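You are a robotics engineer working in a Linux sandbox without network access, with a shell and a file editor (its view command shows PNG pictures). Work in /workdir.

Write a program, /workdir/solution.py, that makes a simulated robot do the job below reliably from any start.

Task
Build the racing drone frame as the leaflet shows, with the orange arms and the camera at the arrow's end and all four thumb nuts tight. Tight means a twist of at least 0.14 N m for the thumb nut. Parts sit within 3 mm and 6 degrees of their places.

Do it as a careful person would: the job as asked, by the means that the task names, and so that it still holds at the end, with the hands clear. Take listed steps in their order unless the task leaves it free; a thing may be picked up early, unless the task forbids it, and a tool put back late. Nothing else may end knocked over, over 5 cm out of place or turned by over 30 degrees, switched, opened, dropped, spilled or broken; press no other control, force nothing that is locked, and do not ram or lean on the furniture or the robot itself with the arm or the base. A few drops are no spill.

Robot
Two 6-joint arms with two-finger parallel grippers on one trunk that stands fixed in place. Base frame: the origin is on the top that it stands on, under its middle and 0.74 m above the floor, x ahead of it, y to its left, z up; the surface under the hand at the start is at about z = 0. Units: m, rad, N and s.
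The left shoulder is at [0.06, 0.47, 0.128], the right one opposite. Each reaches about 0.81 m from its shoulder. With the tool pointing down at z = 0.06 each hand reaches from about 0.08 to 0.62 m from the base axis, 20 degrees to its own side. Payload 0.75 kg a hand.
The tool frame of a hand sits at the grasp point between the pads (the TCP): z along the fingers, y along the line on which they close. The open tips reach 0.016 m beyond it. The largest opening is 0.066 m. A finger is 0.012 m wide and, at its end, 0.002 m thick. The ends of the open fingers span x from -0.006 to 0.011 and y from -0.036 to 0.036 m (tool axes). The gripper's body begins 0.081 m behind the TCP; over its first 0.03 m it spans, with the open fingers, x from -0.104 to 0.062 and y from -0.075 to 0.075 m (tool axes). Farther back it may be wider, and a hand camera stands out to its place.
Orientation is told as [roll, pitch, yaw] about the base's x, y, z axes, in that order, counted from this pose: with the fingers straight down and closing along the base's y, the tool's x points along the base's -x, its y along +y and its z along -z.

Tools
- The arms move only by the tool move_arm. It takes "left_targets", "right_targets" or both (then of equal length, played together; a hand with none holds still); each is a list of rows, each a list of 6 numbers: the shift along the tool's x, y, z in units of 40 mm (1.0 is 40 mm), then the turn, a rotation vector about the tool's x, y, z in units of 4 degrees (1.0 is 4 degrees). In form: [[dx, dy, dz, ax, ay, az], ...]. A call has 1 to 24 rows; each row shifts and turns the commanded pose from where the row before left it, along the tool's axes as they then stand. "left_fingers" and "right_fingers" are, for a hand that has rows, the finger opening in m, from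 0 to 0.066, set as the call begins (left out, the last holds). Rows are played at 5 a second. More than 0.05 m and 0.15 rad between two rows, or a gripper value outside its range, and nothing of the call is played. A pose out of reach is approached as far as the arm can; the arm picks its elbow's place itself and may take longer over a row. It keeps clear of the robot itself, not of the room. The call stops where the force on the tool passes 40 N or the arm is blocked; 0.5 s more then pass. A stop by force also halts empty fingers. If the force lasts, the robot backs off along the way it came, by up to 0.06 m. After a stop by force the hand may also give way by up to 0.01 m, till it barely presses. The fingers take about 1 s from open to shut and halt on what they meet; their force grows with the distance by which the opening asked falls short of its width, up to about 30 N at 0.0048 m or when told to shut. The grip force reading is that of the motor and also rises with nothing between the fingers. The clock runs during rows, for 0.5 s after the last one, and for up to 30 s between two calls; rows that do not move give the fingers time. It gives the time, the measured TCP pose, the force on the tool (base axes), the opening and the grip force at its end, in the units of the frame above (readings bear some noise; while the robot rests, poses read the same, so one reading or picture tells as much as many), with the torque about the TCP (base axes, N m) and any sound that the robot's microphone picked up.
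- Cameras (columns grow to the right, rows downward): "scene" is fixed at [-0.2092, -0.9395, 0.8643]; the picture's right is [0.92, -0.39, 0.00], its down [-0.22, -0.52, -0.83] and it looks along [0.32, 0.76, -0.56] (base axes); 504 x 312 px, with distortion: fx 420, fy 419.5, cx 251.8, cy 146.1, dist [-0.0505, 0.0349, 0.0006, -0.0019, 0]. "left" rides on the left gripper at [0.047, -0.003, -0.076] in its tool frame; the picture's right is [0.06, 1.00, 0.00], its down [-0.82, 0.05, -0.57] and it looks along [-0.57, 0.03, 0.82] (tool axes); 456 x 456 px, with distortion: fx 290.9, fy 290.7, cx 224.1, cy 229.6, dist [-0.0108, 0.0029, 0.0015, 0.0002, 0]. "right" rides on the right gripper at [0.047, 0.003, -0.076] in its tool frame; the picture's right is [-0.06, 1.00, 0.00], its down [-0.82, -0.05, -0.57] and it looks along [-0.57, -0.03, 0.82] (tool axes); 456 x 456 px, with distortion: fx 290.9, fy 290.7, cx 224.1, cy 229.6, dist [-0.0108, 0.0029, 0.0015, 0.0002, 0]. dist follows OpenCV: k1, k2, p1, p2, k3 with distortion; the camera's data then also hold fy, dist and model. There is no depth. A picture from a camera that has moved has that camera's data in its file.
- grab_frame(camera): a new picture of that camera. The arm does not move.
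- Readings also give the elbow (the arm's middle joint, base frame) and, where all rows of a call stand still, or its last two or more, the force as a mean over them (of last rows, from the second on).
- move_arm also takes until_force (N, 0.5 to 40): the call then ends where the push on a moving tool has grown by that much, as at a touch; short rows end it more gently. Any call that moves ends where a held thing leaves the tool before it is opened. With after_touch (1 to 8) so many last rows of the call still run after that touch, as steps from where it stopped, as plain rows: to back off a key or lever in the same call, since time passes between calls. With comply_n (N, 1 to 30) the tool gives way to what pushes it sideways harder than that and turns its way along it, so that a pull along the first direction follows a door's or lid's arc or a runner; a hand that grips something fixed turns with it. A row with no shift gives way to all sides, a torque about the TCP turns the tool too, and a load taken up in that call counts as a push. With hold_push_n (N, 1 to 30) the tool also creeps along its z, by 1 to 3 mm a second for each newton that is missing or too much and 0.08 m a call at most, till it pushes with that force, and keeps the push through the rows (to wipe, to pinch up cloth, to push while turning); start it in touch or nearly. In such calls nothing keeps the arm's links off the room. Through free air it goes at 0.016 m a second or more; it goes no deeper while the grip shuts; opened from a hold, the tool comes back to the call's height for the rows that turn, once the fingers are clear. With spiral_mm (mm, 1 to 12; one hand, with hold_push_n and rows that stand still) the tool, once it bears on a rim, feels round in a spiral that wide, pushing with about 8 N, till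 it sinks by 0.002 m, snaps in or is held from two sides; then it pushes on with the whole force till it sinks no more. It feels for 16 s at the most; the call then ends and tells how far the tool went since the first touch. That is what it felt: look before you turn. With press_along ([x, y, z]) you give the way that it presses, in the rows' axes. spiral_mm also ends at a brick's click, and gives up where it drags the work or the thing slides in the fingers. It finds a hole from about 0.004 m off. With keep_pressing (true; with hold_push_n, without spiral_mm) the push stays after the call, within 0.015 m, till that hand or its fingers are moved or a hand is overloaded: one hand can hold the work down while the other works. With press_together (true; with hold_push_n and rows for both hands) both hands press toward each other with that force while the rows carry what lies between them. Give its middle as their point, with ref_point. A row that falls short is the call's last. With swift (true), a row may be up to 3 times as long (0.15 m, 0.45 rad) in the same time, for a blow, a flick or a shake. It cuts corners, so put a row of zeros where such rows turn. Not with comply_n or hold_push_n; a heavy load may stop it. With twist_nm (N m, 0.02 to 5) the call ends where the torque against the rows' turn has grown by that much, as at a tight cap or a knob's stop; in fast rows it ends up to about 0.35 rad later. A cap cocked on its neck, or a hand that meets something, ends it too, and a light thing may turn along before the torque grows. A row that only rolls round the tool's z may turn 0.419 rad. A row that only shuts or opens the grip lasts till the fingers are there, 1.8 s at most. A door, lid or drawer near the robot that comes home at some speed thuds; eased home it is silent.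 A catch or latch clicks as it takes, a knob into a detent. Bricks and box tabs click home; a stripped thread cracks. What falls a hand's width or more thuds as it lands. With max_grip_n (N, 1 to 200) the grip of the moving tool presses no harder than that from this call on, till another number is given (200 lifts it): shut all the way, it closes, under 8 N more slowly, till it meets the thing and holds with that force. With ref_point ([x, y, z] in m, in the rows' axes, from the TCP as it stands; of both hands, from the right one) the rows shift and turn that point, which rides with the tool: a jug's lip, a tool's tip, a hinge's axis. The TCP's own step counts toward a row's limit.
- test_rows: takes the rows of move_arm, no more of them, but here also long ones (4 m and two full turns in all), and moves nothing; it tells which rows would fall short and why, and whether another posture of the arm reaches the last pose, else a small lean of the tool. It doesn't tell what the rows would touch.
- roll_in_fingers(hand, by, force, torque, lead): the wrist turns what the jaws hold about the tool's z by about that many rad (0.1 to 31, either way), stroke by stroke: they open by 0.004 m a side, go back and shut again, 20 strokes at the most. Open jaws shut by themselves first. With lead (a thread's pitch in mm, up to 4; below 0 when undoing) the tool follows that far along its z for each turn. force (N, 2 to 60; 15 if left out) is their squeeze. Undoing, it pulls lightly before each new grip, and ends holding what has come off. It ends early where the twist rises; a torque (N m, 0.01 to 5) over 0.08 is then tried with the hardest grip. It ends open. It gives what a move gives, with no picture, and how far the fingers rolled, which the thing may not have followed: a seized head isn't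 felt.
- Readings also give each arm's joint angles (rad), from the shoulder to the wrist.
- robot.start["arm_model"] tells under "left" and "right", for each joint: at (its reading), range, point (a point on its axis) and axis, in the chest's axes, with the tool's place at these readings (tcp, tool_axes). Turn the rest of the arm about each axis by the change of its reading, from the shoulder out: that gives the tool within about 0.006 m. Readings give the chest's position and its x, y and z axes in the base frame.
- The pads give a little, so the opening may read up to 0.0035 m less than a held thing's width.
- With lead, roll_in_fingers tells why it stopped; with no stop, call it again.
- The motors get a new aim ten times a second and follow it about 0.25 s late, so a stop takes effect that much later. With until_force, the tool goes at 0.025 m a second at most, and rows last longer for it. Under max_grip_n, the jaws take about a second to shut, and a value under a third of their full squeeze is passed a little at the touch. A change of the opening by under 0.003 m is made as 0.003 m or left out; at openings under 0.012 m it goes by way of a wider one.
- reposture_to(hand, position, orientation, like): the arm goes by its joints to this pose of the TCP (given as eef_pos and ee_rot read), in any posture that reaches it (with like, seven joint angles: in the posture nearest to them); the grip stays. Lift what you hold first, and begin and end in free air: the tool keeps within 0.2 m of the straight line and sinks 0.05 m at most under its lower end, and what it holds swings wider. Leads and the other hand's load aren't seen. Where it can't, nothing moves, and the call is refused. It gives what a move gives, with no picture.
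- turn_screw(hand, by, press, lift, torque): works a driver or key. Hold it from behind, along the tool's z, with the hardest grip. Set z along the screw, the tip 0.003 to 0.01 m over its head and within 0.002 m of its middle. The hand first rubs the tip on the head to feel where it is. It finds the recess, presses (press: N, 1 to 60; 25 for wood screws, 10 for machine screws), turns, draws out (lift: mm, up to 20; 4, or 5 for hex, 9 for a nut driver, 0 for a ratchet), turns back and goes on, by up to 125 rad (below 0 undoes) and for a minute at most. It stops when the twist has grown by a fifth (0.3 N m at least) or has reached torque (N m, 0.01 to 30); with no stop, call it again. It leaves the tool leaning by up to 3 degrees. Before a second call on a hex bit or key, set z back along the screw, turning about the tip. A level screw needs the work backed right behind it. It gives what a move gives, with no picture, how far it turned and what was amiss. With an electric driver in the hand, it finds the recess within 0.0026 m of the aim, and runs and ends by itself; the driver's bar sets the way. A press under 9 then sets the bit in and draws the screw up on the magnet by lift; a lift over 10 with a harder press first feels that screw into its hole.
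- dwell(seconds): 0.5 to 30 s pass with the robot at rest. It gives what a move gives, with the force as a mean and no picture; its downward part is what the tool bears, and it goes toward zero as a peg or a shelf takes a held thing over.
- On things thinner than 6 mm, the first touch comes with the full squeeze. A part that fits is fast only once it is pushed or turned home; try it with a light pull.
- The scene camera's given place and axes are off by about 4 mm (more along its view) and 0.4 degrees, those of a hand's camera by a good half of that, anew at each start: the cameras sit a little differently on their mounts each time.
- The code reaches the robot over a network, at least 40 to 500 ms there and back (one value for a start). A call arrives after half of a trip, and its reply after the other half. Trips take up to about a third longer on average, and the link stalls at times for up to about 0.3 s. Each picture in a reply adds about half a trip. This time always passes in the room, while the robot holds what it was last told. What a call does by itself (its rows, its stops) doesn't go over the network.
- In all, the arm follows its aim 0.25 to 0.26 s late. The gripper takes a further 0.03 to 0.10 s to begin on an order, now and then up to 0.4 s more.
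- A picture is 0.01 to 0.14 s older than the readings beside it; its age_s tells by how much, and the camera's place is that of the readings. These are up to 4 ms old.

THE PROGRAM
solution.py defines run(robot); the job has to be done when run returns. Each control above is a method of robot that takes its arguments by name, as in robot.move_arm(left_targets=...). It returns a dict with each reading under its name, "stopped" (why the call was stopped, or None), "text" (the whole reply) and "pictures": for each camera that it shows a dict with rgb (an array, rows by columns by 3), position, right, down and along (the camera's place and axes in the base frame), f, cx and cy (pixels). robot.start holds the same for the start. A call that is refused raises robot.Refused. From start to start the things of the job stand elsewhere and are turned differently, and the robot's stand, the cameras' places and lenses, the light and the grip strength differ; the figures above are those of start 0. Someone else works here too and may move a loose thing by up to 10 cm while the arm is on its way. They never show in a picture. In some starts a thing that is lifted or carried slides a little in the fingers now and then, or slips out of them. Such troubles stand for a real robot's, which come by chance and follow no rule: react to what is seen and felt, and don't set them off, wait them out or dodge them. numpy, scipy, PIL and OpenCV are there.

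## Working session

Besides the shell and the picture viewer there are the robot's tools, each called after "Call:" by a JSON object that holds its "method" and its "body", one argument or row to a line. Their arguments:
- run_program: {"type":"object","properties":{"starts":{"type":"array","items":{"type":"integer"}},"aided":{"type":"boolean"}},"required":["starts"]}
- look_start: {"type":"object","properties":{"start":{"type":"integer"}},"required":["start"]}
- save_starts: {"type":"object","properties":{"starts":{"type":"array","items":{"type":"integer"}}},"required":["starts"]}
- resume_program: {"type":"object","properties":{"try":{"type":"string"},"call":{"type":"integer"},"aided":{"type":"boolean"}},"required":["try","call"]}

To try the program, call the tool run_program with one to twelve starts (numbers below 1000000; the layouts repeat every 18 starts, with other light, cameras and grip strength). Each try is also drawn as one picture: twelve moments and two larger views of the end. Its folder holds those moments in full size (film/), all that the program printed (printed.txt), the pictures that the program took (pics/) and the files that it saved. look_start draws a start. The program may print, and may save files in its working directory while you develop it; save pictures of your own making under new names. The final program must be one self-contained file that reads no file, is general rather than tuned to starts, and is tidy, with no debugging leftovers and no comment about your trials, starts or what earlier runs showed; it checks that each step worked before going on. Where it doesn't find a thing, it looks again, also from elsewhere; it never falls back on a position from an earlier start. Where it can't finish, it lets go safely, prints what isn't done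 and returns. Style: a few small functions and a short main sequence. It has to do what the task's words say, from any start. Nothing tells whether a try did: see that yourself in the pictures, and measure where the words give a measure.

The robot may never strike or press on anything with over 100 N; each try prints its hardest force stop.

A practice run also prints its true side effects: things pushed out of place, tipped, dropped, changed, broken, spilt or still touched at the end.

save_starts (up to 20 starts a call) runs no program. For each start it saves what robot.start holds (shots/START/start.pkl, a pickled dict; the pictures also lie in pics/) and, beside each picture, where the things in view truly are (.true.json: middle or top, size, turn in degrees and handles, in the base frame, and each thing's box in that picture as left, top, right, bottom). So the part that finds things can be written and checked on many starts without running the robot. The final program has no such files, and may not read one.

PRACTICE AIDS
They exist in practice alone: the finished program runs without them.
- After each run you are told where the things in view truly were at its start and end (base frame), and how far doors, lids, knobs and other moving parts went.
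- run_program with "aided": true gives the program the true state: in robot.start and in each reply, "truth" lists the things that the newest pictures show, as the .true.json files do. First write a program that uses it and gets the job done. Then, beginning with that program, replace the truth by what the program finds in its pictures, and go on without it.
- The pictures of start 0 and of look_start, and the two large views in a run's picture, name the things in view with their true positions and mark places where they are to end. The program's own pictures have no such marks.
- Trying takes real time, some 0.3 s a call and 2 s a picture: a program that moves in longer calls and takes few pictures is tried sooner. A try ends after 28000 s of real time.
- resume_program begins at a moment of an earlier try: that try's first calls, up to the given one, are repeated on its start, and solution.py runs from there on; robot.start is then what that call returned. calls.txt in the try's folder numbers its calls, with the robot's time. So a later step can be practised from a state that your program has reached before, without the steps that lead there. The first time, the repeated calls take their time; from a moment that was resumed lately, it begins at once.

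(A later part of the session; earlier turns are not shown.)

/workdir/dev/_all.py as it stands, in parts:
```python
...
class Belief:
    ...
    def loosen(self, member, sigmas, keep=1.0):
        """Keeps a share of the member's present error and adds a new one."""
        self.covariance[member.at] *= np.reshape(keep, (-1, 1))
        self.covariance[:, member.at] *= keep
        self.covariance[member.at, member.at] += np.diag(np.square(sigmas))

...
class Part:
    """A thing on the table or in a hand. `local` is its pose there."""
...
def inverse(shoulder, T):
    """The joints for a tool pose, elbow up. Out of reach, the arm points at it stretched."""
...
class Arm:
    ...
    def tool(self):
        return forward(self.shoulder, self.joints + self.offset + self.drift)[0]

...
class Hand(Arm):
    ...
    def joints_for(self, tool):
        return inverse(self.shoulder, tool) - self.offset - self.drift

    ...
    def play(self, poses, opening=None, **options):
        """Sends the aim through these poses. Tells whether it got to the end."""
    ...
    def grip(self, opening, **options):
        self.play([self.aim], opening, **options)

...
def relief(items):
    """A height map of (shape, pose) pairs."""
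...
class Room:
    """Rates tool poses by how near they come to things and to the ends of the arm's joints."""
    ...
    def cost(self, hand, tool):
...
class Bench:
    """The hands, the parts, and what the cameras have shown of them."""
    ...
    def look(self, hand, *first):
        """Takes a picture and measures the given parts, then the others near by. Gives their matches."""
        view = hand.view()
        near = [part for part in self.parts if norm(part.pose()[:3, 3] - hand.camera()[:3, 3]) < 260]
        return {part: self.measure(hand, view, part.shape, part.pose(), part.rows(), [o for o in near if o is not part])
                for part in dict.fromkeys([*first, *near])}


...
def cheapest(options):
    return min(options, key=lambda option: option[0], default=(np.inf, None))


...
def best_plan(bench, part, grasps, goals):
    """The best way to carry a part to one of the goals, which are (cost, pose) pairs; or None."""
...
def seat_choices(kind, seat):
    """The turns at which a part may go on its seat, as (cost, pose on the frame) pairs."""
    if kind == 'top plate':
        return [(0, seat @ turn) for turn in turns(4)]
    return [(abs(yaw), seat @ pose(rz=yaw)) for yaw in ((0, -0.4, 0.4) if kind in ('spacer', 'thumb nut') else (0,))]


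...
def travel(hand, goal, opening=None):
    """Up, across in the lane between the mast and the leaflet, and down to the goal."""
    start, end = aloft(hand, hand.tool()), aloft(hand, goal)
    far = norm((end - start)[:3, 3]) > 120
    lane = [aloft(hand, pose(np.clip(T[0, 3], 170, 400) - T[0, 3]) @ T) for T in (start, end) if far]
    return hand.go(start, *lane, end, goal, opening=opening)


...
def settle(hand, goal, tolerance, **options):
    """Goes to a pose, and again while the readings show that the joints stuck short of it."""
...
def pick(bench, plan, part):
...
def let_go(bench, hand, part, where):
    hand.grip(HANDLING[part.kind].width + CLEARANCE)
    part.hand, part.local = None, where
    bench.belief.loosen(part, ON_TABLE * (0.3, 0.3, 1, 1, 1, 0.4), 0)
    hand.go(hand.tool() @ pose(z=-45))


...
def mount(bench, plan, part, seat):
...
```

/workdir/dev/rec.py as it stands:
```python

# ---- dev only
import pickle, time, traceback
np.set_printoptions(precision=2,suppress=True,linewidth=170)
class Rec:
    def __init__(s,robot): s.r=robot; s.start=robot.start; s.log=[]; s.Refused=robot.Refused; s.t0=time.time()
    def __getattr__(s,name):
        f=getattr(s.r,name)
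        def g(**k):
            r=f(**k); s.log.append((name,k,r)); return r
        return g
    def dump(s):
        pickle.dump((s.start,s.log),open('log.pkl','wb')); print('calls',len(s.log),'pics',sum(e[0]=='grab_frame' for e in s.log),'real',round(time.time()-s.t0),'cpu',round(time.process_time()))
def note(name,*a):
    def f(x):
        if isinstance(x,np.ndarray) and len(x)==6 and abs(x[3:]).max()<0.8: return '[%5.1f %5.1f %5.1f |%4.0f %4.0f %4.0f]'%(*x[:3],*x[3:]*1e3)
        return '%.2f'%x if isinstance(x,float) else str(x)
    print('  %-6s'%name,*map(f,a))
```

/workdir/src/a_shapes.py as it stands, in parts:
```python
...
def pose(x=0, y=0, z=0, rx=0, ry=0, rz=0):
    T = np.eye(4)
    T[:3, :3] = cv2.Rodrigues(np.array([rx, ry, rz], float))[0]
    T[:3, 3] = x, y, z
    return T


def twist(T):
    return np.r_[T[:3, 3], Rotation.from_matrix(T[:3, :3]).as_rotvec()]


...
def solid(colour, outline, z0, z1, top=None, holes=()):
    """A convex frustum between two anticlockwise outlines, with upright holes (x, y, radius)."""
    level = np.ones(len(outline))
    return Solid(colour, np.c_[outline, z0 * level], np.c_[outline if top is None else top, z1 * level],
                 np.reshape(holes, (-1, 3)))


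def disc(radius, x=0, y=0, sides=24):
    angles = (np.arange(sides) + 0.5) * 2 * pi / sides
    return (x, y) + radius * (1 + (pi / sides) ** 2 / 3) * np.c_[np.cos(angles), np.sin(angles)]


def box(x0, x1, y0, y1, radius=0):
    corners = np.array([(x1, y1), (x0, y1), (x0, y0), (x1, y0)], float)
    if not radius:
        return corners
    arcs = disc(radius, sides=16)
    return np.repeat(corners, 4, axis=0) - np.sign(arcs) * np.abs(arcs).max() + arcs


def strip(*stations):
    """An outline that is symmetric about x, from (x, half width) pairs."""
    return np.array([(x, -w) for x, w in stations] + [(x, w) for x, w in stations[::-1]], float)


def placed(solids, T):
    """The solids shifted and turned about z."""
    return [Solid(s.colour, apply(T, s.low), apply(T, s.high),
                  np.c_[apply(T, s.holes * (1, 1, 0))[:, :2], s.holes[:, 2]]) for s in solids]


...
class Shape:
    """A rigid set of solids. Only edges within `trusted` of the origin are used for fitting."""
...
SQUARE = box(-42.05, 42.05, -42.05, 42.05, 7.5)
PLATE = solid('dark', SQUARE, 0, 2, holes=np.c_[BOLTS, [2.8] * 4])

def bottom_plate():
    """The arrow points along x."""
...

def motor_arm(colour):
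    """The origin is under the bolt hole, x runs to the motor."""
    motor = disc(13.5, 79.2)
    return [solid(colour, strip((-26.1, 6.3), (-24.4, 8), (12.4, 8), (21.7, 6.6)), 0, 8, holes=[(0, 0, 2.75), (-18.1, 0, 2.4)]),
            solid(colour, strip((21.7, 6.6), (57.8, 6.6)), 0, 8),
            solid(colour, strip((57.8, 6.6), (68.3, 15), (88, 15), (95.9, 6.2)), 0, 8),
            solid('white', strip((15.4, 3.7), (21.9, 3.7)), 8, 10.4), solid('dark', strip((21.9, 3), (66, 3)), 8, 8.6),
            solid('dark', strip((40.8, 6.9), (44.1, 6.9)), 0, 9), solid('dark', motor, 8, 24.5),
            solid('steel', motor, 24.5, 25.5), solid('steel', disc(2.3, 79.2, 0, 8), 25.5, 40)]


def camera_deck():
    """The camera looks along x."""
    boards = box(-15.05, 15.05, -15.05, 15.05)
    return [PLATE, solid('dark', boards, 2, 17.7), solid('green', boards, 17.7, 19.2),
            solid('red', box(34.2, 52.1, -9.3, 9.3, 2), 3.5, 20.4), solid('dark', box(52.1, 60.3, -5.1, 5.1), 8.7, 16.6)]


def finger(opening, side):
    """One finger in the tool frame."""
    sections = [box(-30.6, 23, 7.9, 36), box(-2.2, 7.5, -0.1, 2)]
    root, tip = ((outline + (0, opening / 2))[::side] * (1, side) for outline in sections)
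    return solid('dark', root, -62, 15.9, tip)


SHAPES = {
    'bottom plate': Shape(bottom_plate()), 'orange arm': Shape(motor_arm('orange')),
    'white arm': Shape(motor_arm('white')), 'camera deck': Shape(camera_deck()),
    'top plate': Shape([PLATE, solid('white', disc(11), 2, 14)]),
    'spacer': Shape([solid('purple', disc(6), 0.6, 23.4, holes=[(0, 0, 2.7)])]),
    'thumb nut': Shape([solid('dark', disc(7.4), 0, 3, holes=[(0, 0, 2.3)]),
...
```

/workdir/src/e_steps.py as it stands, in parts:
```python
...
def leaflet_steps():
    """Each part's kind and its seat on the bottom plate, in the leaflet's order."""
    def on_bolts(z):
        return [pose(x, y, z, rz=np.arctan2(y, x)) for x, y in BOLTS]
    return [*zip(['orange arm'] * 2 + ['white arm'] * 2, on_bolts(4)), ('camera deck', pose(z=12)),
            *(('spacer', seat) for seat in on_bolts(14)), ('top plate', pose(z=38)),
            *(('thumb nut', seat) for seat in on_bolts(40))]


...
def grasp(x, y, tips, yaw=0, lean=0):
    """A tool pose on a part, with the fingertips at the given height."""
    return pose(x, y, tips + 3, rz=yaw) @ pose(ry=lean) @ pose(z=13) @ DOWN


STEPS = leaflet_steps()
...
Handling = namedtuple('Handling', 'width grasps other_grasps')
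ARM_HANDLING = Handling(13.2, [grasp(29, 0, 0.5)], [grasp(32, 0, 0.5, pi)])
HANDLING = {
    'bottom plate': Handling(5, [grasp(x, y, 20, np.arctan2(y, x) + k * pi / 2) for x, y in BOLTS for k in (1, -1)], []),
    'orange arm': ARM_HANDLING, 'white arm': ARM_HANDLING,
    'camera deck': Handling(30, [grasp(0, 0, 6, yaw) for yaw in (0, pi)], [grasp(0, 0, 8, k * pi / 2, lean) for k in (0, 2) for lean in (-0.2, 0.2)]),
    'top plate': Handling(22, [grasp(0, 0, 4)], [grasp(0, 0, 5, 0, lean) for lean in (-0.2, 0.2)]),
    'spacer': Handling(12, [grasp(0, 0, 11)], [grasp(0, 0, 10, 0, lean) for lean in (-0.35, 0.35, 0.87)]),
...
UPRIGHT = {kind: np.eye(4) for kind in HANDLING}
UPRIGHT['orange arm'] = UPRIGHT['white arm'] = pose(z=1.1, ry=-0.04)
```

View /workdir/dev/m.png

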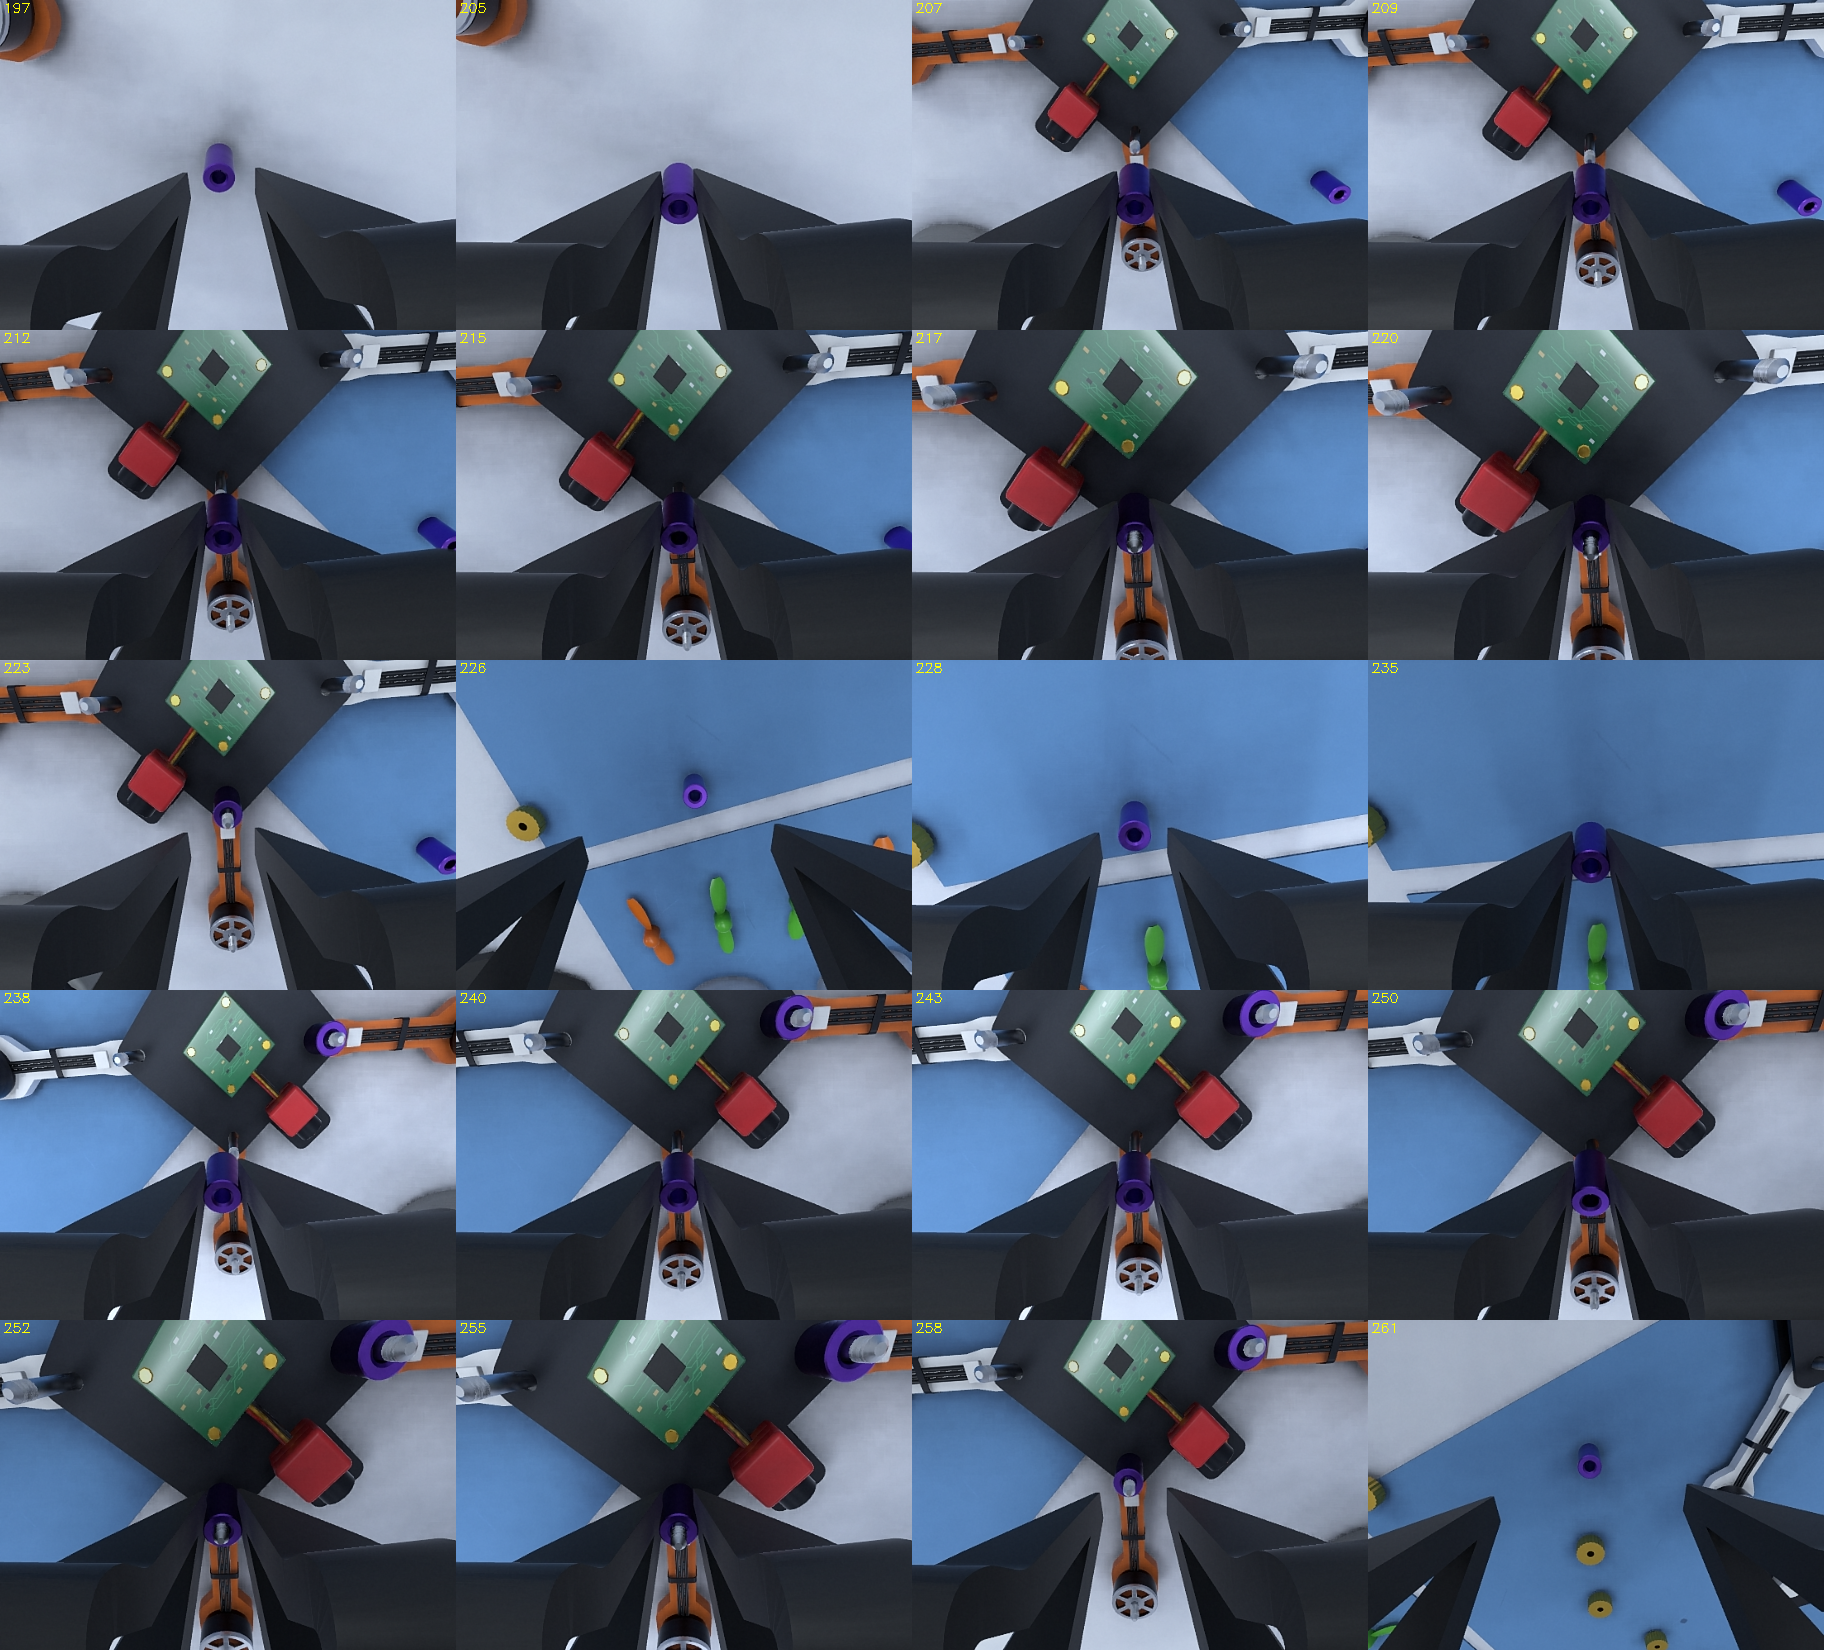

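```bash
cd /workdir; python - <<'E'
s=open('src/a_shapes.py').read()
a=s.index("def motor_arm"); b=s.index("def finger(")
s=s[:a]+'''def motor_arm(colour):
    """The origin is under the bolt hole, x runs to the motor."""
    motor = disc(13.5, 79.2)
    return [solid(colour, strip((-26.1, 6.3), (-24.4, 8), (12.4, 8), (21.7, 6.6)), 1, 9, holes=[(0, 0, 2.75), (-18.1, 0, 2.4)]),
            solid(colour, strip((21.7, 6.6), (57.8, 6.6)), 1, 9),
            solid(colour, strip((57.8, 6.6), (68.3, 15), (88, 15), (95.9, 6.2)), 1, 9),
            solid('white', strip((15.4, 3.7), (21.9, 3.7)), 9, 11.4), solid('dark', strip((21.9, 3), (66, 3)), 9, 9.6),
            solid('dark', strip((40.8, 6.9), (44.1, 6.9)), 1, 10), solid('dark', motor, 9, 25.5),
            solid('steel', motor, 25.5, 26.5), solid('steel', disc(2.3, 79.2, 0, 8), 26.5, 41)]


def camera_deck():
    """The camera looks along x."""
    boards = box(-15.05, 15.05, -15.05, 15.05)
    return [PLATE, solid('dark', boards, 3, 18.7), solid('green', boards, 18.7, 20.2),
            solid('red', box(34.2, 52.1, -9.3, 9.3, 2), 4.5, 21.4), solid('dark', box(52.1, 60.3, -5.1, 5.1), 9.7, 17.6)]


'''+s[b:]
s=s.replace("PLATE = solid('dark', SQUARE, 0, 2,","PLATE = solid('dark', SQUARE, 1, 3,").replace("disc(11), 2, 14)","disc(11), 3, 15.5)")
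open('src/a_shapes.py','w').write(s)
s=open('src/e_steps.py').read()
s=s.replace("pose(z=12)","pose(z=13)").replace("on_bolts(14)","on_bolts(16)").replace("pose(z=38)","pose(z=40)").replace("on_bolts(40)","on_bolts(43)")
s=s.replace("grasp(29, 0, 0.5)","grasp(29, 0, 1.5)").replace("grasp(32, 0, 0.5, pi)","grasp(32, 0, 1.5, pi)").replace("grasp(0, 0, 6, yaw)","grasp(0, 0, 7, yaw)").replace("grasp(0, 0, 8, k","grasp(0, 0, 9, k").replace("[grasp(0, 0, 4)], [grasp(0, 0, 5, 0","[grasp(0, 0, 5.5)], [grasp(0, 0, 6, 0")
s=s.replace("pose(z=1.1, ry=-0.04)","pose(z=1, ry=-0.038)")
open('src/e_steps.py','w').write(s)
E
cat > dev/q3.py <<'E'
def tr(robot,side='right'):
    r=[e[2] for e in robot.log if e[0]=='grab_frame'][-1]
    print('     ',[(t['name'],t['centre'],t['yaw']) for t in r['truth'] if t['name'] in('thumb nut','top plate') and t['centre'][2]>0.03])
def sh(n,robot):
    r=robot.log[-1][2]
    print(n,r['time'],r['right_eef_pos'],'Fz',r['right_force'][2],'Tz',r['right_torque'][2],'w',r['right_grip_width'],'q',r['right_joint angles'][-1],r['stopped'] and r['stopped'][:60]); return r
def roll(hand,to,step=0.41,**k):
    by=to-inverse(hand.shoulder,hand.aim)[5]; n=int(abs(by)/step)+1
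    return hand.play([hand.aim@pose(rz=by*(i+1)/n) for i in range(n)],**k)
def fresh(robot):
    robot.start=dict(robot.start,pictures={s:robot.grab_frame(camera=s)['pictures'][s] for s in('left','right')})
    b=Bench(robot); b.frame=Part(b.belief,'bottom plate',pose(217,10.5,rz=np.radians(181))); b.parts=[b.frame]
    b.frame.shape=Shape(bottom_plate()+[s for k,seat in STEPS[:10] for s in placed(SHAPES[k].solids,seat)],76)
    b.parts+=[Part(b.belief,'thumb nut',pose(*p)) for p in[(356,-182),(203,-273),(424,-156),(303,-166)]]
    return b
def run(robot):
    robot=Rec(robot)
    try:
        b=fresh(robot); h=b.hands[1]; note('frame',b.look(h,b.frame)[b.frame]); kind,seat=STEPS[12]; p=b.parts[2]; F=b.frame.pose()
        pl=best_plan(b,p,HANDLING[kind].grasps,[(c,F@s) for c,s in seat_choices(kind,seat)]); seat=inv(F)@pl.goal
        pick(b,pl,p); mount(b,pl,p,seat); tr(robot); sh('on',robot)
        for i in range(9):
            h.grip(28); p.hand,p.local=None,p.pose(); b.belief.loosen(p,[.3,.3,1,.01,.01,.01],0); b.belief.loosen(b.frame,[.7,.7,0,0,0,.01])
            roll(h,-2.7); s=b.look(h,b.frame,p); tr(robot)
            on=b.frame.pose()@seat; note('nut',s[b.frame],s[p],twist(inv(on)@p.pose()),(inv(on)@h.tool())[:3,3])
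            z=(inv(on)@p.pose())[2,3]; goal=on@pose(z=z)@grasp(0,0,5); goal=goal@pose(rz=-2.7-h.joints_for(goal)[5]); settle(h,goal,0.5)
            h.grip(0); print('     shut',(inv(on)@h.tool())[:3,3]); ok=roll(h,2.7,twist_nm=0.12); sh('turn',robot); print('     end',(inv(on)@h.tool())[:3,3],len(robot.log))
            if not ok: break
        b.look(h); tr(robot)
        for i in range(8):
            roll(h,h.joints[5]+0.07); r=sh('more',robot)
            if i%2: b.look(h); tr(robot)
            if abs(r['right_torque'][2])>0.35: break
    except Exception: traceback.print_exc()
    robot.dump()
E
cat src/[a-z]_*.py dev/rec.py dev/q3.py > solution.py
```

```text
(no output)
```

Call:
{"method": "resume_program", "body": {
  "try": "010_start9",
  "call": 351,
  "aided": true
}}

```text
start 9: the program ran to its end; ended at 479 s after 30 calls; force stops 0; side effects: racer nut2 is still touched; picture: runs/014_start9/film.png
truly, at the start (base frame, m): bottom plate middle [0.276, 0.148, 0.025], turned -85.0 degrees; motor arm middle [0.217, 0.287, 0.021], turned 70.0 degrees; motor arm middle [0.312, 0.329, 0.021], turned -102.0 degrees; motor arm middle [0.39, 0.229, 0.021], turned -97.0 degrees; motor arm middle [0.464, 0.319, 0.021], turned 109.0 degrees; camera deck middle [0.415, 0.088, 0.011], turned 92.0 degrees; top plate middle [0.327, -0.071, 0.008], turned 143.0 degrees; spacer middle [0.493, -0.137, 0.012], turned -1.0 degrees; spacer middle [0.308, -0.282, 0.012], turned -148.0 degrees; spacer middle [0.244, -0.139, 0.012], turned -29.0 degrees; spacer middle [0.107, -0.166, 0.012], turned -153.0 degrees; thumb nut middle [0.356, -0.182, 0.007], turned -69.0 degrees; thumb nut middle [0.203, -0.273, 0.007], turned -99.0 degrees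; thumb nut middle [0.424, -0.156, 0.007], turned -81.0 degrees; thumb nut middle [0.303, -0.166, 0.007], turned -70.0 degrees; push-on propeller middle [0.361, -0.385, 0.008], turned -98.0 degrees
truly, at the end (base frame, m): bottom plate middle [0.203, 0.011, 0.025], turned -89.0 degrees; motor arm middle [0.163, -0.045, 0.023], turned -134.0 degrees; motor arm middle [0.162, 0.067, 0.023], turned 135.0 degrees; motor arm middle [0.274, 0.068, 0.023], turned 46.0 degrees; motor arm middle [0.276, -0.045, 0.023], turned -44.0 degrees; camera deck middle [0.21, 0.011, 0.025], turned -89.0 degrees; top plate middle [0.219, 0.012, 0.049], turned -179.0 degrees; spacer middle [0.251, -0.02, 0.029], turned -42.0 degrees; spacer middle [0.187, -0.021, 0.029], turned -134.0 degrees; thumb nut middle [0.356, -0.182, 0.007], turned -69.0 degrees; thumb nut middle [0.251, 0.044, 0.054], turned -60.0 degrees; thumb nut middle [0.424, -0.156, 0.007], turned -81.0 degrees; video plug middle [0.245, 0.709, 0.007], turned -90.0 degrees; racing frame leaflet middle [0.623, 0.125, 0.133], turned -90.0 degrees; push-on propeller middle [0.245, -0.385, 0.008], turned -84.0 degrees; push-on propeller middle [0.303, -0.385, 0.008], turned -95.0 degrees
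  frame  0.75
  high   0.76 [  2.6   0.5 -73.8 | -40  -12    8]
  low    0.65 [  0.9   4.5 -22.9 | -16   -6  103]
  at     0 [ -0.2  -0.4   0.0 |   1   -2   -3]
  shut   18.70 [ -1.6   1.0  -1.3 |  -1   -4   -3]
  held   0.63 [ -0.4   0.2  -1.0 |  14  -93    4] 18.70
  pre    0.78 0.79 [ -5.3   0.8  34.4 |  -5   80    4] [ 0.3   0.29  0.36 13.    9.7  25.8 ]
  high   0.72 0.85 [ -1.3  -0.2  16.5 | -15   23   19] [ 0.24  0.24  0.31 10.69  7.31 24.07]
  step   [ -0.2  -1.4  12.2 |  -6    0   -4]
  hover  0.71 0.88 [ -0.4   1.0   8.9 |   5    4   21] [ 0.22  0.22  0.28  9.27  6.24 22.58]
  fix    [ -0.1  -1.8   9.3 |  -9    2   -2]
  fix    [  0.9   0.6   9.5 |   1   -2   -4]
  fix    [  0.8   0.4   9.6 |   2   -2    5]
  fix    [ -0.6  -0.4   9.9 |  -2    3    0]
  in     [ -0.6  -0.2   5.9 |  -0    2   -1]
  on     0.78 0.75 [ -0.1   0.6   4.4 |   9  -11   19] [ 0.22  0.21  0.27  8.54  5.78 21.58]
      [('top plate', [0.219, 0.012, 0.049], -179.0), ('thumb nut', [0.251, 0.044, 0.054], -60.0)]
Traceback (most recent call last):
  File "solution.py", line 970, in run
    pick(b,pl,p); mount(b,pl,p,seat); tr(robot); sh('on',robot)
                                                 ~~^^^^^^^^^^^^
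  File "solution.py", line 955, in sh
    print(n,r['time'],r['right_eef_pos'],'Fz',r['right_force'][2],'Tz',r['right_torque'][2],'w',r['right_grip_width'],'q',r['right_joint angles'][-1],r['stopped'] and r['stopped'][:60]); return r
            ~^^^^^^^^
KeyError: 'time'
calls 30 pics 10 real 31 cpu 2
```

```bash
cd /workdir; sed -i "s/    r=robot.log\[-1\]\[2\]$/    r=[e[2] for e in robot.log if e[0]!='grab_frame'][-1]/" dev/q3.py; cat src/[a-z]_*.py dev/rec.py dev/q3.py > solution.py
```

```text
(no output)
```

Call:
{"method": "resume_program", "body": {
  "try": "010_start9",
  "call": 351,
  "aided": true
}}

```text
start 9: the program ran to its end; ended at 612 s after 111 calls; force stops 0; side effects: racer nut2 is still touched; picture: runs/015_start9/film.png
truly, at the start (base frame, m): bottom plate middle [0.276, 0.148, 0.025], turned -85.0 degrees; motor arm middle [0.217, 0.287, 0.021], turned 70.0 degrees; motor arm middle [0.312, 0.329, 0.021], turned -102.0 degrees; motor arm middle [0.39, 0.229, 0.021], turned -97.0 degrees; motor arm middle [0.464, 0.319, 0.021], turned 109.0 degrees; camera deck middle [0.415, 0.088, 0.011], turned 92.0 degrees; top plate middle [0.327, -0.071, 0.008], turned 143.0 degrees; spacer middle [0.493, -0.137, 0.012], turned -1.0 degrees; spacer middle [0.308, -0.282, 0.012], turned -148.0 degrees; spacer middle [0.244, -0.139, 0.012], turned -29.0 degrees; spacer middle [0.107, -0.166, 0.012], turned -153.0 degrees; thumb nut middle [0.356, -0.182, 0.007], turned -69.0 degrees; thumb nut middle [0.203, -0.273, 0.007], turned -99.0 degrees; thumb nut middle [0.424, -0.156, 0.007], turned -81.0 degrees; thumb nut middle [0.303, -0.166, 0.007], turned -70.0 degrees; push-on propeller middle [0.361, -0.385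, 0.008], turned -98.0 degrees
truly, at the end (base frame, m): bottom plate middle [0.211, 0.092, 0.025], turned 178.0 degrees; motor arm middle [0.154, 0.132, 0.023], turned 137.0 degrees; motor arm middle [0.267, 0.02, 0.023], turned -44.0 degrees; motor arm middle [0.155, 0.02, 0.023], turned -133.0 degrees; camera deck middle [0.211, 0.085, 0.024], turned 178.0 degrees; top plate middle [0.212, 0.077, 0.048], turned 88.0 degrees; spacer middle [0.178, 0.046, 0.028], turned -134.0 degrees; spacer middle [0.242, 0.044, 0.028], turned -48.0 degrees; thumb nut middle [0.356, -0.182, 0.007], turned -69.0 degrees; thumb nut middle [0.242, 0.044, 0.049], turned -163.0 degrees; thumb nut middle [0.424, -0.156, 0.007], turned -81.0 degrees; video plug middle [0.245, 0.709, 0.007], turned -90.0 degrees; racing frame leaflet middle [0.623, 0.125, 0.133], turned -90.0 degrees; push-on propeller middle [0.245, -0.385, 0.008], turned -84.0 degrees; push-on propeller middle [0.303, -0.385, 0.008], turned -95.0 degrees; push-on propeller middle [0.361, -0.385, 0.008], turned -98.0 degrees
54 -0.26 28.05]
turn 542.0 [0.2495, 0.0426, 0.07] Fz 0.7 Tz 0.01 w 0.018 q 2.686 None
     end [-0.04 -0.62 27.84] 64
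      [('top plate', [0.216, 0.012, 0.048], -180.0), ('thumb nut', [0.249, 0.044, 0.05], -139.0)]
  nut    0.83 0.79 [  1.4   0.0   4.5 |   5    9   60] [ 1.28  0.05 29.51]
     shut [-0.08 -0.3  24.72]
turn 556.2 [0.2505, 0.0421, 0.0701] Fz -7.7 Tz 0.04 w 0.0187 q 2.688 None
     end [ 0.37 -1.99 27.68] 73
      [('top plate', [0.217, 0.014, 0.048], 179.0), ('thumb nut', [0.25, 0.045, 0.05], -90.0)]
  nut    0.80 0.76 [  1.2  -0.6   4.3 |   7   11   95] [ 0.66 -1.63 29.24]
     shut [-0.29 -0.65 25.5 ]
turn 569.9 [0.2502, 0.0422, 0.0665] Fz 0.7 Tz 0.05 w 0.0182 q 2.686 None
     end [-0.65 -2.24 24.76] 81
      [('top plate', [0.216, 0.012, 0.048], 178.0), ('thumb nut', [0.25, 0.043, 0.049], -30.0)]
  nut    0.75 0.77 [  1.1  -1.2   4.1 |  11    8  118] [-0.45 -0.65 25.1 ]
     shut [-0.24 -0.14 26.59]
turn 586.2 [0.2493, 0.0433, 0.0676] Fz 1.3 Tz 0.12 w 0.0187 q 2.684 None
     end [ 0.21 -0.58 26.12] 89
      [('top plate', [0.279, 0.011, 0.048], -91.0), ('thumb nut', [0.249, 0.044, 0.049], 23.0)]
  nut    0.07 0.65 [  1.1  -1.2   4.0 |  11    5  103] [ 0.36 -1.46 25.58]
     shut [-0.06 -0.24 25.45]
turn 601.4 [0.2453, 0.0446, 0.0676] Fz 0.8 Tz -0.02 w 0.0182 q 0.414 stopped in row 10 (right hand): the torque grew by the amoun
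     end [-1.84  1.8  26.25] 98
      [('top plate', [0.207, 0.07, 0.048], 99.0), ('thumb nut', [0.244, 0.043, 0.05], -149.0)]
more 603.0 [0.2452, 0.0446, 0.0675] Fz 0.0 Tz 0.11 w 0.0182 q 0.452 None
more 604.0 [0.2452, 0.0446, 0.0674] Fz 0.0 Tz 0.19 w 0.0182 q 0.487 None
      [('top plate', [0.209, 0.073, 0.048], 95.0), ('thumb nut', [0.243, 0.043, 0.049], -154.0)]
more 605.6 [0.2452, 0.0445, 0.0671] Fz -0.6 Tz 0.22 w 0.0182 q 0.517 None
more 606.6 [0.2451, 0.0446, 0.0671] Fz 0.0 Tz 0.14 w 0.0182 q 0.55 None
      [('top plate', [0.209, 0.073, 0.048], 94.0), ('thumb nut', [0.243, 0.043, 0.049], -156.0)]
more 608.2 [0.2451, 0.0446, 0.0671] Fz 0.5 Tz 0.14 w 0.0182 q 0.581 None
more 609.2 [0.2449, 0.0447, 0.0671] Fz -0.9 Tz 0.1 w 0.0182 q 0.614 None
      [('top plate', [0.21, 0.075, 0.048], 91.0), ('thumb nut', [0.243, 0.044, 0.049], -160.0)]
more 610.8 [0.2447, 0.0448, 0.0671] Fz 0.7 Tz 0.12 w 0.0182 q 0.646 None
more 611.8 [0.2442, 0.0449, 0.0673] Fz 0.3 Tz 0.19 w 0.0182 q 0.675 None
      [('top plate', [0.211, 0.077, 0.048], 88.0), ('thumb nut', [0.242, 0.044, 0.049], -163.0)]
calls 111 pics 24 real 208 cpu 4
```

```bash
cd /workdir; tail -n +15 runs/015_start9/printed.txt | head -50 | cut -c1-150
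```

```text
      [('top plate', [0.219, 0.01, 0.048], -179.0), ('thumb nut', [0.251, 0.043, 0.054], -47.0)]
  nut    0.82 0.79 [  0.7  -0.6   5.7 |   5   -3  -13] [-0.25 -0.82 19.31]
     shut [-0.24 -0.14 30.16]
turn 486.8 [0.2498, 0.0434, 0.0729] Fz 5.1 Tz 0.02 w 0.018 q 2.69 None
     end [ 0.58  0.2  29.56] 32
      [('top plate', [0.218, 0.011, 0.048], -178.0), ('thumb nut', [0.249, 0.045, 0.053], 6.0)]
  nut    0.81 0.78 [  1.0  -0.1   5.9 |   2    0  -25] [-0.29 -0.36 29.31]
     shut [-0.79 -0.12 28.03]
turn 502.4 [0.2493, 0.0427, 0.0702] Fz 2.2 Tz 0.02 w 0.0187 q 2.688 None
     end [-0.53 -1.06 27.45] 41
      [('top plate', [0.217, 0.011, 0.048], -179.0), ('thumb nut', [0.249, 0.044, 0.052], 56.0)]
  nut    0.80 0.77 [  1.0  -0.0   5.5 |   0    1  -13] [ 0.28  0.55 27.77]
     shut [ 0.25  0.02 24.67]
turn 514.2 [0.2499, 0.042, 0.0669] Fz -0.9 Tz 0.04 w 0.0182 q 2.688 None
     end [-0.21 -1.73 24.55] 47
      [('top plate', [0.217, 0.011, 0.048], 179.0), ('thumb nut', [0.249, 0.043, 0.052], 113.0)]
  nut    0.82 0.77 [  1.3  -0.4   5.7 |   1    3   14] [-0.37 -0.66 26.01]
     shut [ 0.57 -0.59 27.5 ]
turn 527.6 [0.2498, 0.0435, 0.0687] Fz 0.2 Tz 0.04 w 0.0187 q 2.684 None
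     end [ 0.94 -0.39 26.71] 55
      [('top plate', [0.217, 0.011, 0.048], 180.0), ('thumb nut', [0.249, 0.043, 0.051], 164.0)]
  nut    0.83 0.77 [  1.4  -0.4   5.2 |   4    4   35] [ 1.09 -0.91 26.1 ]
     shut [-0.54 -0.26 28.05]
turn 542.0 [0.2495, 0.0426, 0.07] Fz 0.7 Tz 0.01 w 0.018 q 2.686 None
     end [-0.04 -0.62 27.84] 64
      [('top plate', [0.216, 0.012, 0.048], -180.0), ('thumb nut', [0.249, 0.044, 0.05], -139.0)]
  nut    0.83 0.79 [  1.4   0.0   4.5 |   5    9   60] [ 1.28  0.05 29.51]
     shut [-0.08 -0.3  24.72]
turn 556.2 [0.2505, 0.0421, 0.0701] Fz -7.7 Tz 0.04 w 0.0187 q 2.688 None
     end [ 0.37 -1.99 27.68] 73
      [('top plate', [0.217, 0.014, 0.048], 179.0), ('thumb nut', [0.25, 0.045, 0.05], -90.0)]
  nut    0.80 0.76 [  1.2  -0.6   4.3 |   7   11   95] [ 0.66 -1.63 29.24]
     shut [-0.29 -0.65 25.5 ]
turn 569.9 [0.2502, 0.0422, 0.0665] Fz 0.7 Tz 0.05 w 0.0182 q 2.686 None
     end [-0.65 -2.24 24.76] 81
      [('top plate', [0.216, 0.012, 0.048], 178.0), ('thumb nut', [0.25, 0.043, 0.049], -30.0)]
  nut    0.75 0.77 [  1.1  -1.2   4.1 |  11    8  118] [-0.45 -0.65 25.1 ]
     shut [-0.24 -0.14 26.59]
turn 586.2 [0.2493, 0.0433, 0.0676] Fz 1.3 Tz 0.12 w 0.0187 q 2.684 None
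     end [ 0.21 -0.58 26.12] 89
      [('top plate', [0.279, 0.011, 0.048], -91.0), ('thumb nut', [0.249, 0.044, 0.049], 23.0)]
  nut    0.07 0.65 [  1.1  -1.2   4.0 |  11    5  103] [ 0.36 -1.46 25.58]
     shut [-0.06 -0.24 25.45]
turn 601.4 [0.2453, 0.0446, 0.0676] Fz 0.8 Tz -0.02 w 0.0182 q 0.414 stopped in row 10 (right hand): the torque grew by the amoun
     end [-1.84  1.8  26.25] 98
      [('top plate', [0.207, 0.07, 0.048], 99.0), ('thumb nut', [0.244, 0.043, 0.05], -149.0)]
more 603.0 [0.2452, 0.0446, 0.0675] Fz 0.0 Tz 0.11 w 0.0182 q 0.452 None
more 604.0 [0.2452, 0.0446, 0.0674] Fz 0.0 Tz 0.19 w 0.0182 q 0.487 None
      [('top plate', [0.209, 0.073, 0.048], 95.0), ('thumb nut', [0.243, 0.043, 0.049], -154.0)]
more 605.6 [0.2452, 0.0445, 0.0671] Fz -0.6 Tz 0.22 w 0.0182 q 0.517 None
```

```bash
cd /workdir; head -3 runs/015_start9/calls.txt; grep -n -B3 -A12 "569.9 s" runs/015_start9/calls.txt; cat > solution.py <<'E'
import numpy as np
def tr(robot):
    r=robot.grab_frame(camera='right')
    print('     ',[(t['name'],t['centre'],t['yaw']) for t in r['truth'] if t['name'] in('thumb nut','top plate') and t['centre'][2]>0.03])
def sh(n,r):
    print(n,r['time'],r['right_eef_pos'],'F',r['right_force'],'Tz',r['right_torque'][2],'w',r['right_grip_width'],'q',r['right_joint angles'][-1],[k[:70] for k,v in r.items() if v and k not in('text','pictures','truth','time','stopped') and not k.startswith(('left','chest','right_','right j','right m'))],r['stopped'] and r['stopped'][:70]); return r
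def run(robot):
    r=sh('press',robot.move_arm(right_targets=[[0]*6]*8,hold_push_n=15)); tr(robot)
    r=sh('turn',robot.move_arm(right_targets=[[0,0,0,0,0,1.5]]*22,hold_push_n=15,twist_nm=0.15)); tr(robot)
    for i in range(8):
        r=sh('more',robot.move_arm(right_targets=[[0,0,0,0,0,0.5]]*2+[[0]*6]*0,hold_push_n=15)); tr(robot)
        if abs(r['right_torque'][2])>0.45: break
E
```

```text
1 6.4 s move_arm
2 12.1 s move_arm
3 12.4 s grab_frame
429-429 563.7 s move_arm
430-430 564.7 s move_arm
431-431 565.9 s move_arm
432:432 569.9 s move_arm
433-433 571.1 s move_arm
434-434 574.8 s move_arm
435-435 575.0 s grab_frame
436-436 576.3 s move_arm
437-437 577.4 s move_arm
438-438 578.4 s move_arm
439-439 579.8 s move_arm
440-440 586.2 s move_arm
441-441 587.5 s move_arm
442-442 591.2 s move_arm
443-443 591.5 s grab_frame
444-444 592.8 s move_arm
```

Call:
{"method": "resume_program", "body": {
  "try": "015_start9",
  "call": 439,
  "aided": true
}}

```text
start 9: the program ran to its end; ended at 603 s after 20 calls; force stops 0; side effects: racer top is still touched; racer nut2 is still touched; picture: runs/016_start9/film.png
truly, at the start (base frame, m): bottom plate middle [0.276, 0.148, 0.025], turned -85.0 degrees; motor arm middle [0.217, 0.287, 0.021], turned 70.0 degrees; motor arm middle [0.312, 0.329, 0.021], turned -102.0 degrees; motor arm middle [0.39, 0.229, 0.021], turned -97.0 degrees; motor arm middle [0.464, 0.319, 0.021], turned 109.0 degrees; camera deck middle [0.415, 0.088, 0.011], turned 92.0 degrees; top plate middle [0.327, -0.071, 0.008], turned 143.0 degrees; spacer middle [0.493, -0.137, 0.012], turned -1.0 degrees; spacer middle [0.308, -0.282, 0.012], turned -148.0 degrees; spacer middle [0.244, -0.139, 0.012], turned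 -29.0 degrees; spacer middle [0.107, -0.166, 0.012], turned -153.0 degrees; thumb nut middle [0.356, -0.182, 0.007], turned -69.0 degrees; thumb nut middle [0.203, -0.273, 0.007], turned -99.0 degrees; thumb nut middle [0.424, -0.156, 0.007], turned -81.0 degrees; thumb nut middle [0.303, -0.166, 0.007], turned -70.0 degrees; push-on propeller middle [0.361, -0.385, 0.008], turned -98.0 degrees
truly, at the end (base frame, m): bottom plate middle [0.2, 0.02, 0.025], turned -95.0 degrees; motor arm middle [0.155, -0.035, 0.023], turned -137.0 degrees; motor arm middle [0.163, 0.078, 0.023], turned 133.0 degrees; motor arm middle [0.275, 0.072, 0.023], turned 43.0 degrees; motor arm middle [0.268, -0.041, 0.023], turned -47.0 degrees; camera deck middle [0.206, 0.019, 0.024], turned -95.0 degrees; top plate middle [0.215, 0.019, 0.048], turned 175.0 degrees; spacer middle [0.244, -0.016, 0.028], turned -48.0 degrees; spacer middle [0.25, 0.047, 0.028], turned 38.0 degrees; spacer middle [0.181, -0.011, 0.028], turned -138.0 degrees; thumb nut middle [0.356, -0.182, 0.007], turned -69.0 degrees; thumb nut middle [0.25, 0.047, 0.049], turned -107.0 degrees; thumb nut middle [0.424, -0.156, 0.007], turned -81.0 degrees; video plug middle [0.245, 0.709, 0.007], turned -90.0 degrees; racing frame leaflet middle [0.623, 0.125, 0.133], turned -90.0 degrees; push-on propeller middle [0.245, -0.385, 0.008], turned -84.0 degrees
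press 583.4 [0.2498, 0.0445, 0.0618] F [3.1, 7.0, 16.6] Tz 0.0 w 0.0187 q -2.704 [] None
      [('top plate', [0.215, 0.015, 0.048], 176.0), ('thumb nut', [0.249, 0.045, 0.049], -30.0)]
turn 589.2 [0.251, 0.045, 0.0591] F [-0.5, 0.0, 1.2] Tz -0.15 w 0.0187 q -1.791 ['stopped in row 11 (right hand)'] stopped in row 11 (right hand): the torque grew by the amount asked; t
      [('top plate', [0.215, 0.016, 0.048], 176.0), ('thumb nut', [0.249, 0.045, 0.049], -79.0)]
more 590.8 [0.251, 0.045, 0.0591] F [4.7, 9.3, 15.8] Tz 0.16 w 0.0187 q -1.747 [] None
      [('top plate', [0.215, 0.016, 0.048], 176.0), ('thumb nut', [0.249, 0.045, 0.049], -81.0)]
more 592.5 [0.2511, 0.0452, 0.0591] F [3.0, 6.2, 16.9] Tz 0.15 w 0.019 q -1.679 [] None
      [('top plate', [0.215, 0.016, 0.048], 176.0), ('thumb nut', [0.25, 0.046, 0.049], -85.0)]
more 594.2 [0.2512, 0.0454, 0.0591] F [-3.0, -7.2, 13.2] Tz 0.25 w 0.019 q -1.609 [] None
      [('top plate', [0.215, 0.017, 0.048], 176.0), ('thumb nut', [0.25, 0.046, 0.049], -88.0)]
more 595.9 [0.2515, 0.0456, 0.0594] F [0.0, 1.7, 22.5] Tz 0.22 w 0.019 q -1.539 [] None
      [('top plate', [0.215, 0.017, 0.048], 175.0), ('thumb nut', [0.25, 0.046, 0.049], -92.0)]
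more 597.5 [0.2516, 0.0459, 0.0595] F [2.8, 5.0, 21.3] Tz 0.2 w 0.019 q -1.47 [] None
      [('top plate', [0.215, 0.018, 0.048], 175.0), ('thumb nut', [0.25, 0.047, 0.049], -96.0)]
more 599.1 [0.2517, 0.046, 0.0595] F [-4.4, -12.2, 12.6] Tz 0.26 w 0.019 q -1.401 [] None
      [('top plate', [0.215, 0.018, 0.048], 175.0), ('thumb nut', [0.25, 0.047, 0.049], -99.0)]
more 600.8 [0.2517, 0.0461, 0.0595] F [-0.9, -1.5, 22.2] Tz 0.29 w 0.019 q -1.335 [] None
      [('top plate', [0.215, 0.018, 0.048], 175.0), ('thumb nut', [0.25, 0.047, 0.049], -103.0)]
more 602.5 [0.2517, 0.0465, 0.0593] F [-2.9, -5.0, 18.3] Tz 0.28 w 0.019 q -1.267 [] None
      [('top plate', [0.215, 0.019, 0.048], 175.0), ('thumb nut', [0.25, 0.047, 0.049], -107.0)]
```

```bash
cd /workdir; cat > dev/q4.py <<'E'
def tr(robot,side='right'):
    r=[e[2] for e in robot.log if e[0]=='grab_frame'][-1]
    print('     ',[(t['name'],t['centre'],t['yaw']) for t in r['truth'] if t['name'] in('thumb nut','top plate') and t['centre'][2]>0.03])
def sh(n,robot,s):
    r=[e[2] for e in robot.log if e[0]!='grab_frame'][-1]
    print(n,r['time'],r[s+'_eef_pos'],'Tz',r[s+'_torque'][2],'w',r[s+'_grip_width'],'q',r[s+'_joint angles'][-1],r['stopped'] and r['stopped'][:60],[(k[:50],str(v)[:40]) for k,v in r.items() if v and k not in('text','pictures','truth','time','stopped') and not k.startswith(('left','chest','right','stopped'))]); return r
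def roll(hand,to,step=0.41,**k):
    by=to-inverse(hand.shoulder,hand.aim)[5]; n=int(abs(by)/step)+1
    return hand.play([hand.aim@pose(rz=by*(i+1)/n) for i in range(n)],**k)
def fresh(robot):
    robot.start=dict(robot.start,pictures={s:robot.grab_frame(camera=s)['pictures'][s] for s in('left','right')})
    b=Bench(robot); b.frame=Part(b.belief,'bottom plate',pose(217,10.5,rz=np.radians(181))); b.parts=[b.frame]
    b.frame.shape=Shape(bottom_plate()+[s for k,seat in STEPS[:10] for s in placed(SHAPES[k].solids,seat)],76)
    b.parts+=[Part(b.belief,'thumb nut',pose(*p)) for p in[(356,-182),(203,-273),(424,-156),(303,-166)]]
    return b
def run(robot):
    robot=Rec(robot)
    try:
        b=fresh(robot); h=b.hands[1]; note('frame',b.look(h,b.frame)[b.frame]); kind,seat=STEPS[10]; p=b.parts[3]; F=b.frame.pose()
        pl=best_plan(b,p,HANDLING[kind].grasps,[(c,F@s) for c,s in seat_choices(kind,seat)]); seat=inv(F)@pl.goal
        pick(b,pl,p); mount(b,pl,p,seat); tr(robot); let_go(b,h,p,p.pose()); b.parts.remove(p); b.look(h); tr(robot)
        o=b.hands[0]; on=b.frame.pose()@seat
        room=Room(np.maximum(relief([(Shape([solid('dark',disc(135),0,900)]),on)]+ROBOT_PARTS+[(q.shape,q.pose()) for q in b.parts[1:]]),0),47)
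        motor=b.frame.pose()@pose(*-seat[:2,3]*124.5/45.25)
        c,g=cheapest((room.cost(o,motor@grasp(0,0,17,a,0.5))+norm((motor@grasp(0,0,17,a,0.5)@pose(z=-200))[:2,3]-o.shoulder[:2])/200,grasp(0,0,17,a,0.5)) for a in np.arange(16)*pi/8); print('hold',c,twist(motor@g))
        travel(o,motor@g@pose(z=-60),47); b.look(o); o.go(motor@g@pose(z=-8)); settle(o,motor@g,1); o.grip(0); print('motor',o.opening); b.look(o)
        b.belief.loosen(b.frame,[2,2,0,0,0,.02])
        for i in range(9):
            h.grip(30); b.belief.loosen(b.frame,[.7,.7,0,0,0,.01])
            roll(h,-2.7); s=b.look(h,b.frame); tr(robot)
            on=b.frame.pose()@seat; note('nut',s[b.frame],(inv(on)@h.tool())[:3,3])
            goal=on@grasp(0,0,6); goal=goal@pose(rz=-2.7-h.joints_for(goal)[5]); h.go(goal)
            if i==0: b.look(h,b.frame); on=b.frame.pose()@seat; goal=on@grasp(0,0,6); goal=goal@pose(rz=-2.7-h.joints_for(goal)[5]); settle(h,goal,.7)
            h.grip(0); print('     shut',(inv(on)@h.tool())[:3,3],len(robot.log)); ok=roll(h,2.7,twist_nm=0.12); sh('turn',robot,'right')
            if not ok: break
        b.look(h); tr(robot)
        for i in range(24):
            if h.joints[5]>2.6: h.grip(30); roll(h,-1); h.grip(0)
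            h.play([h.aim@pose(rz=0.12)]); r=sh('more',robot,'right')
            if i%3==2: b.look(h); tr(robot)
    except Exception: traceback.print_exc()
    robot.dump()
E
cat src/[a-z]_*.py dev/rec.py dev/q4.py > solution.py
```

```text
(no output)
```

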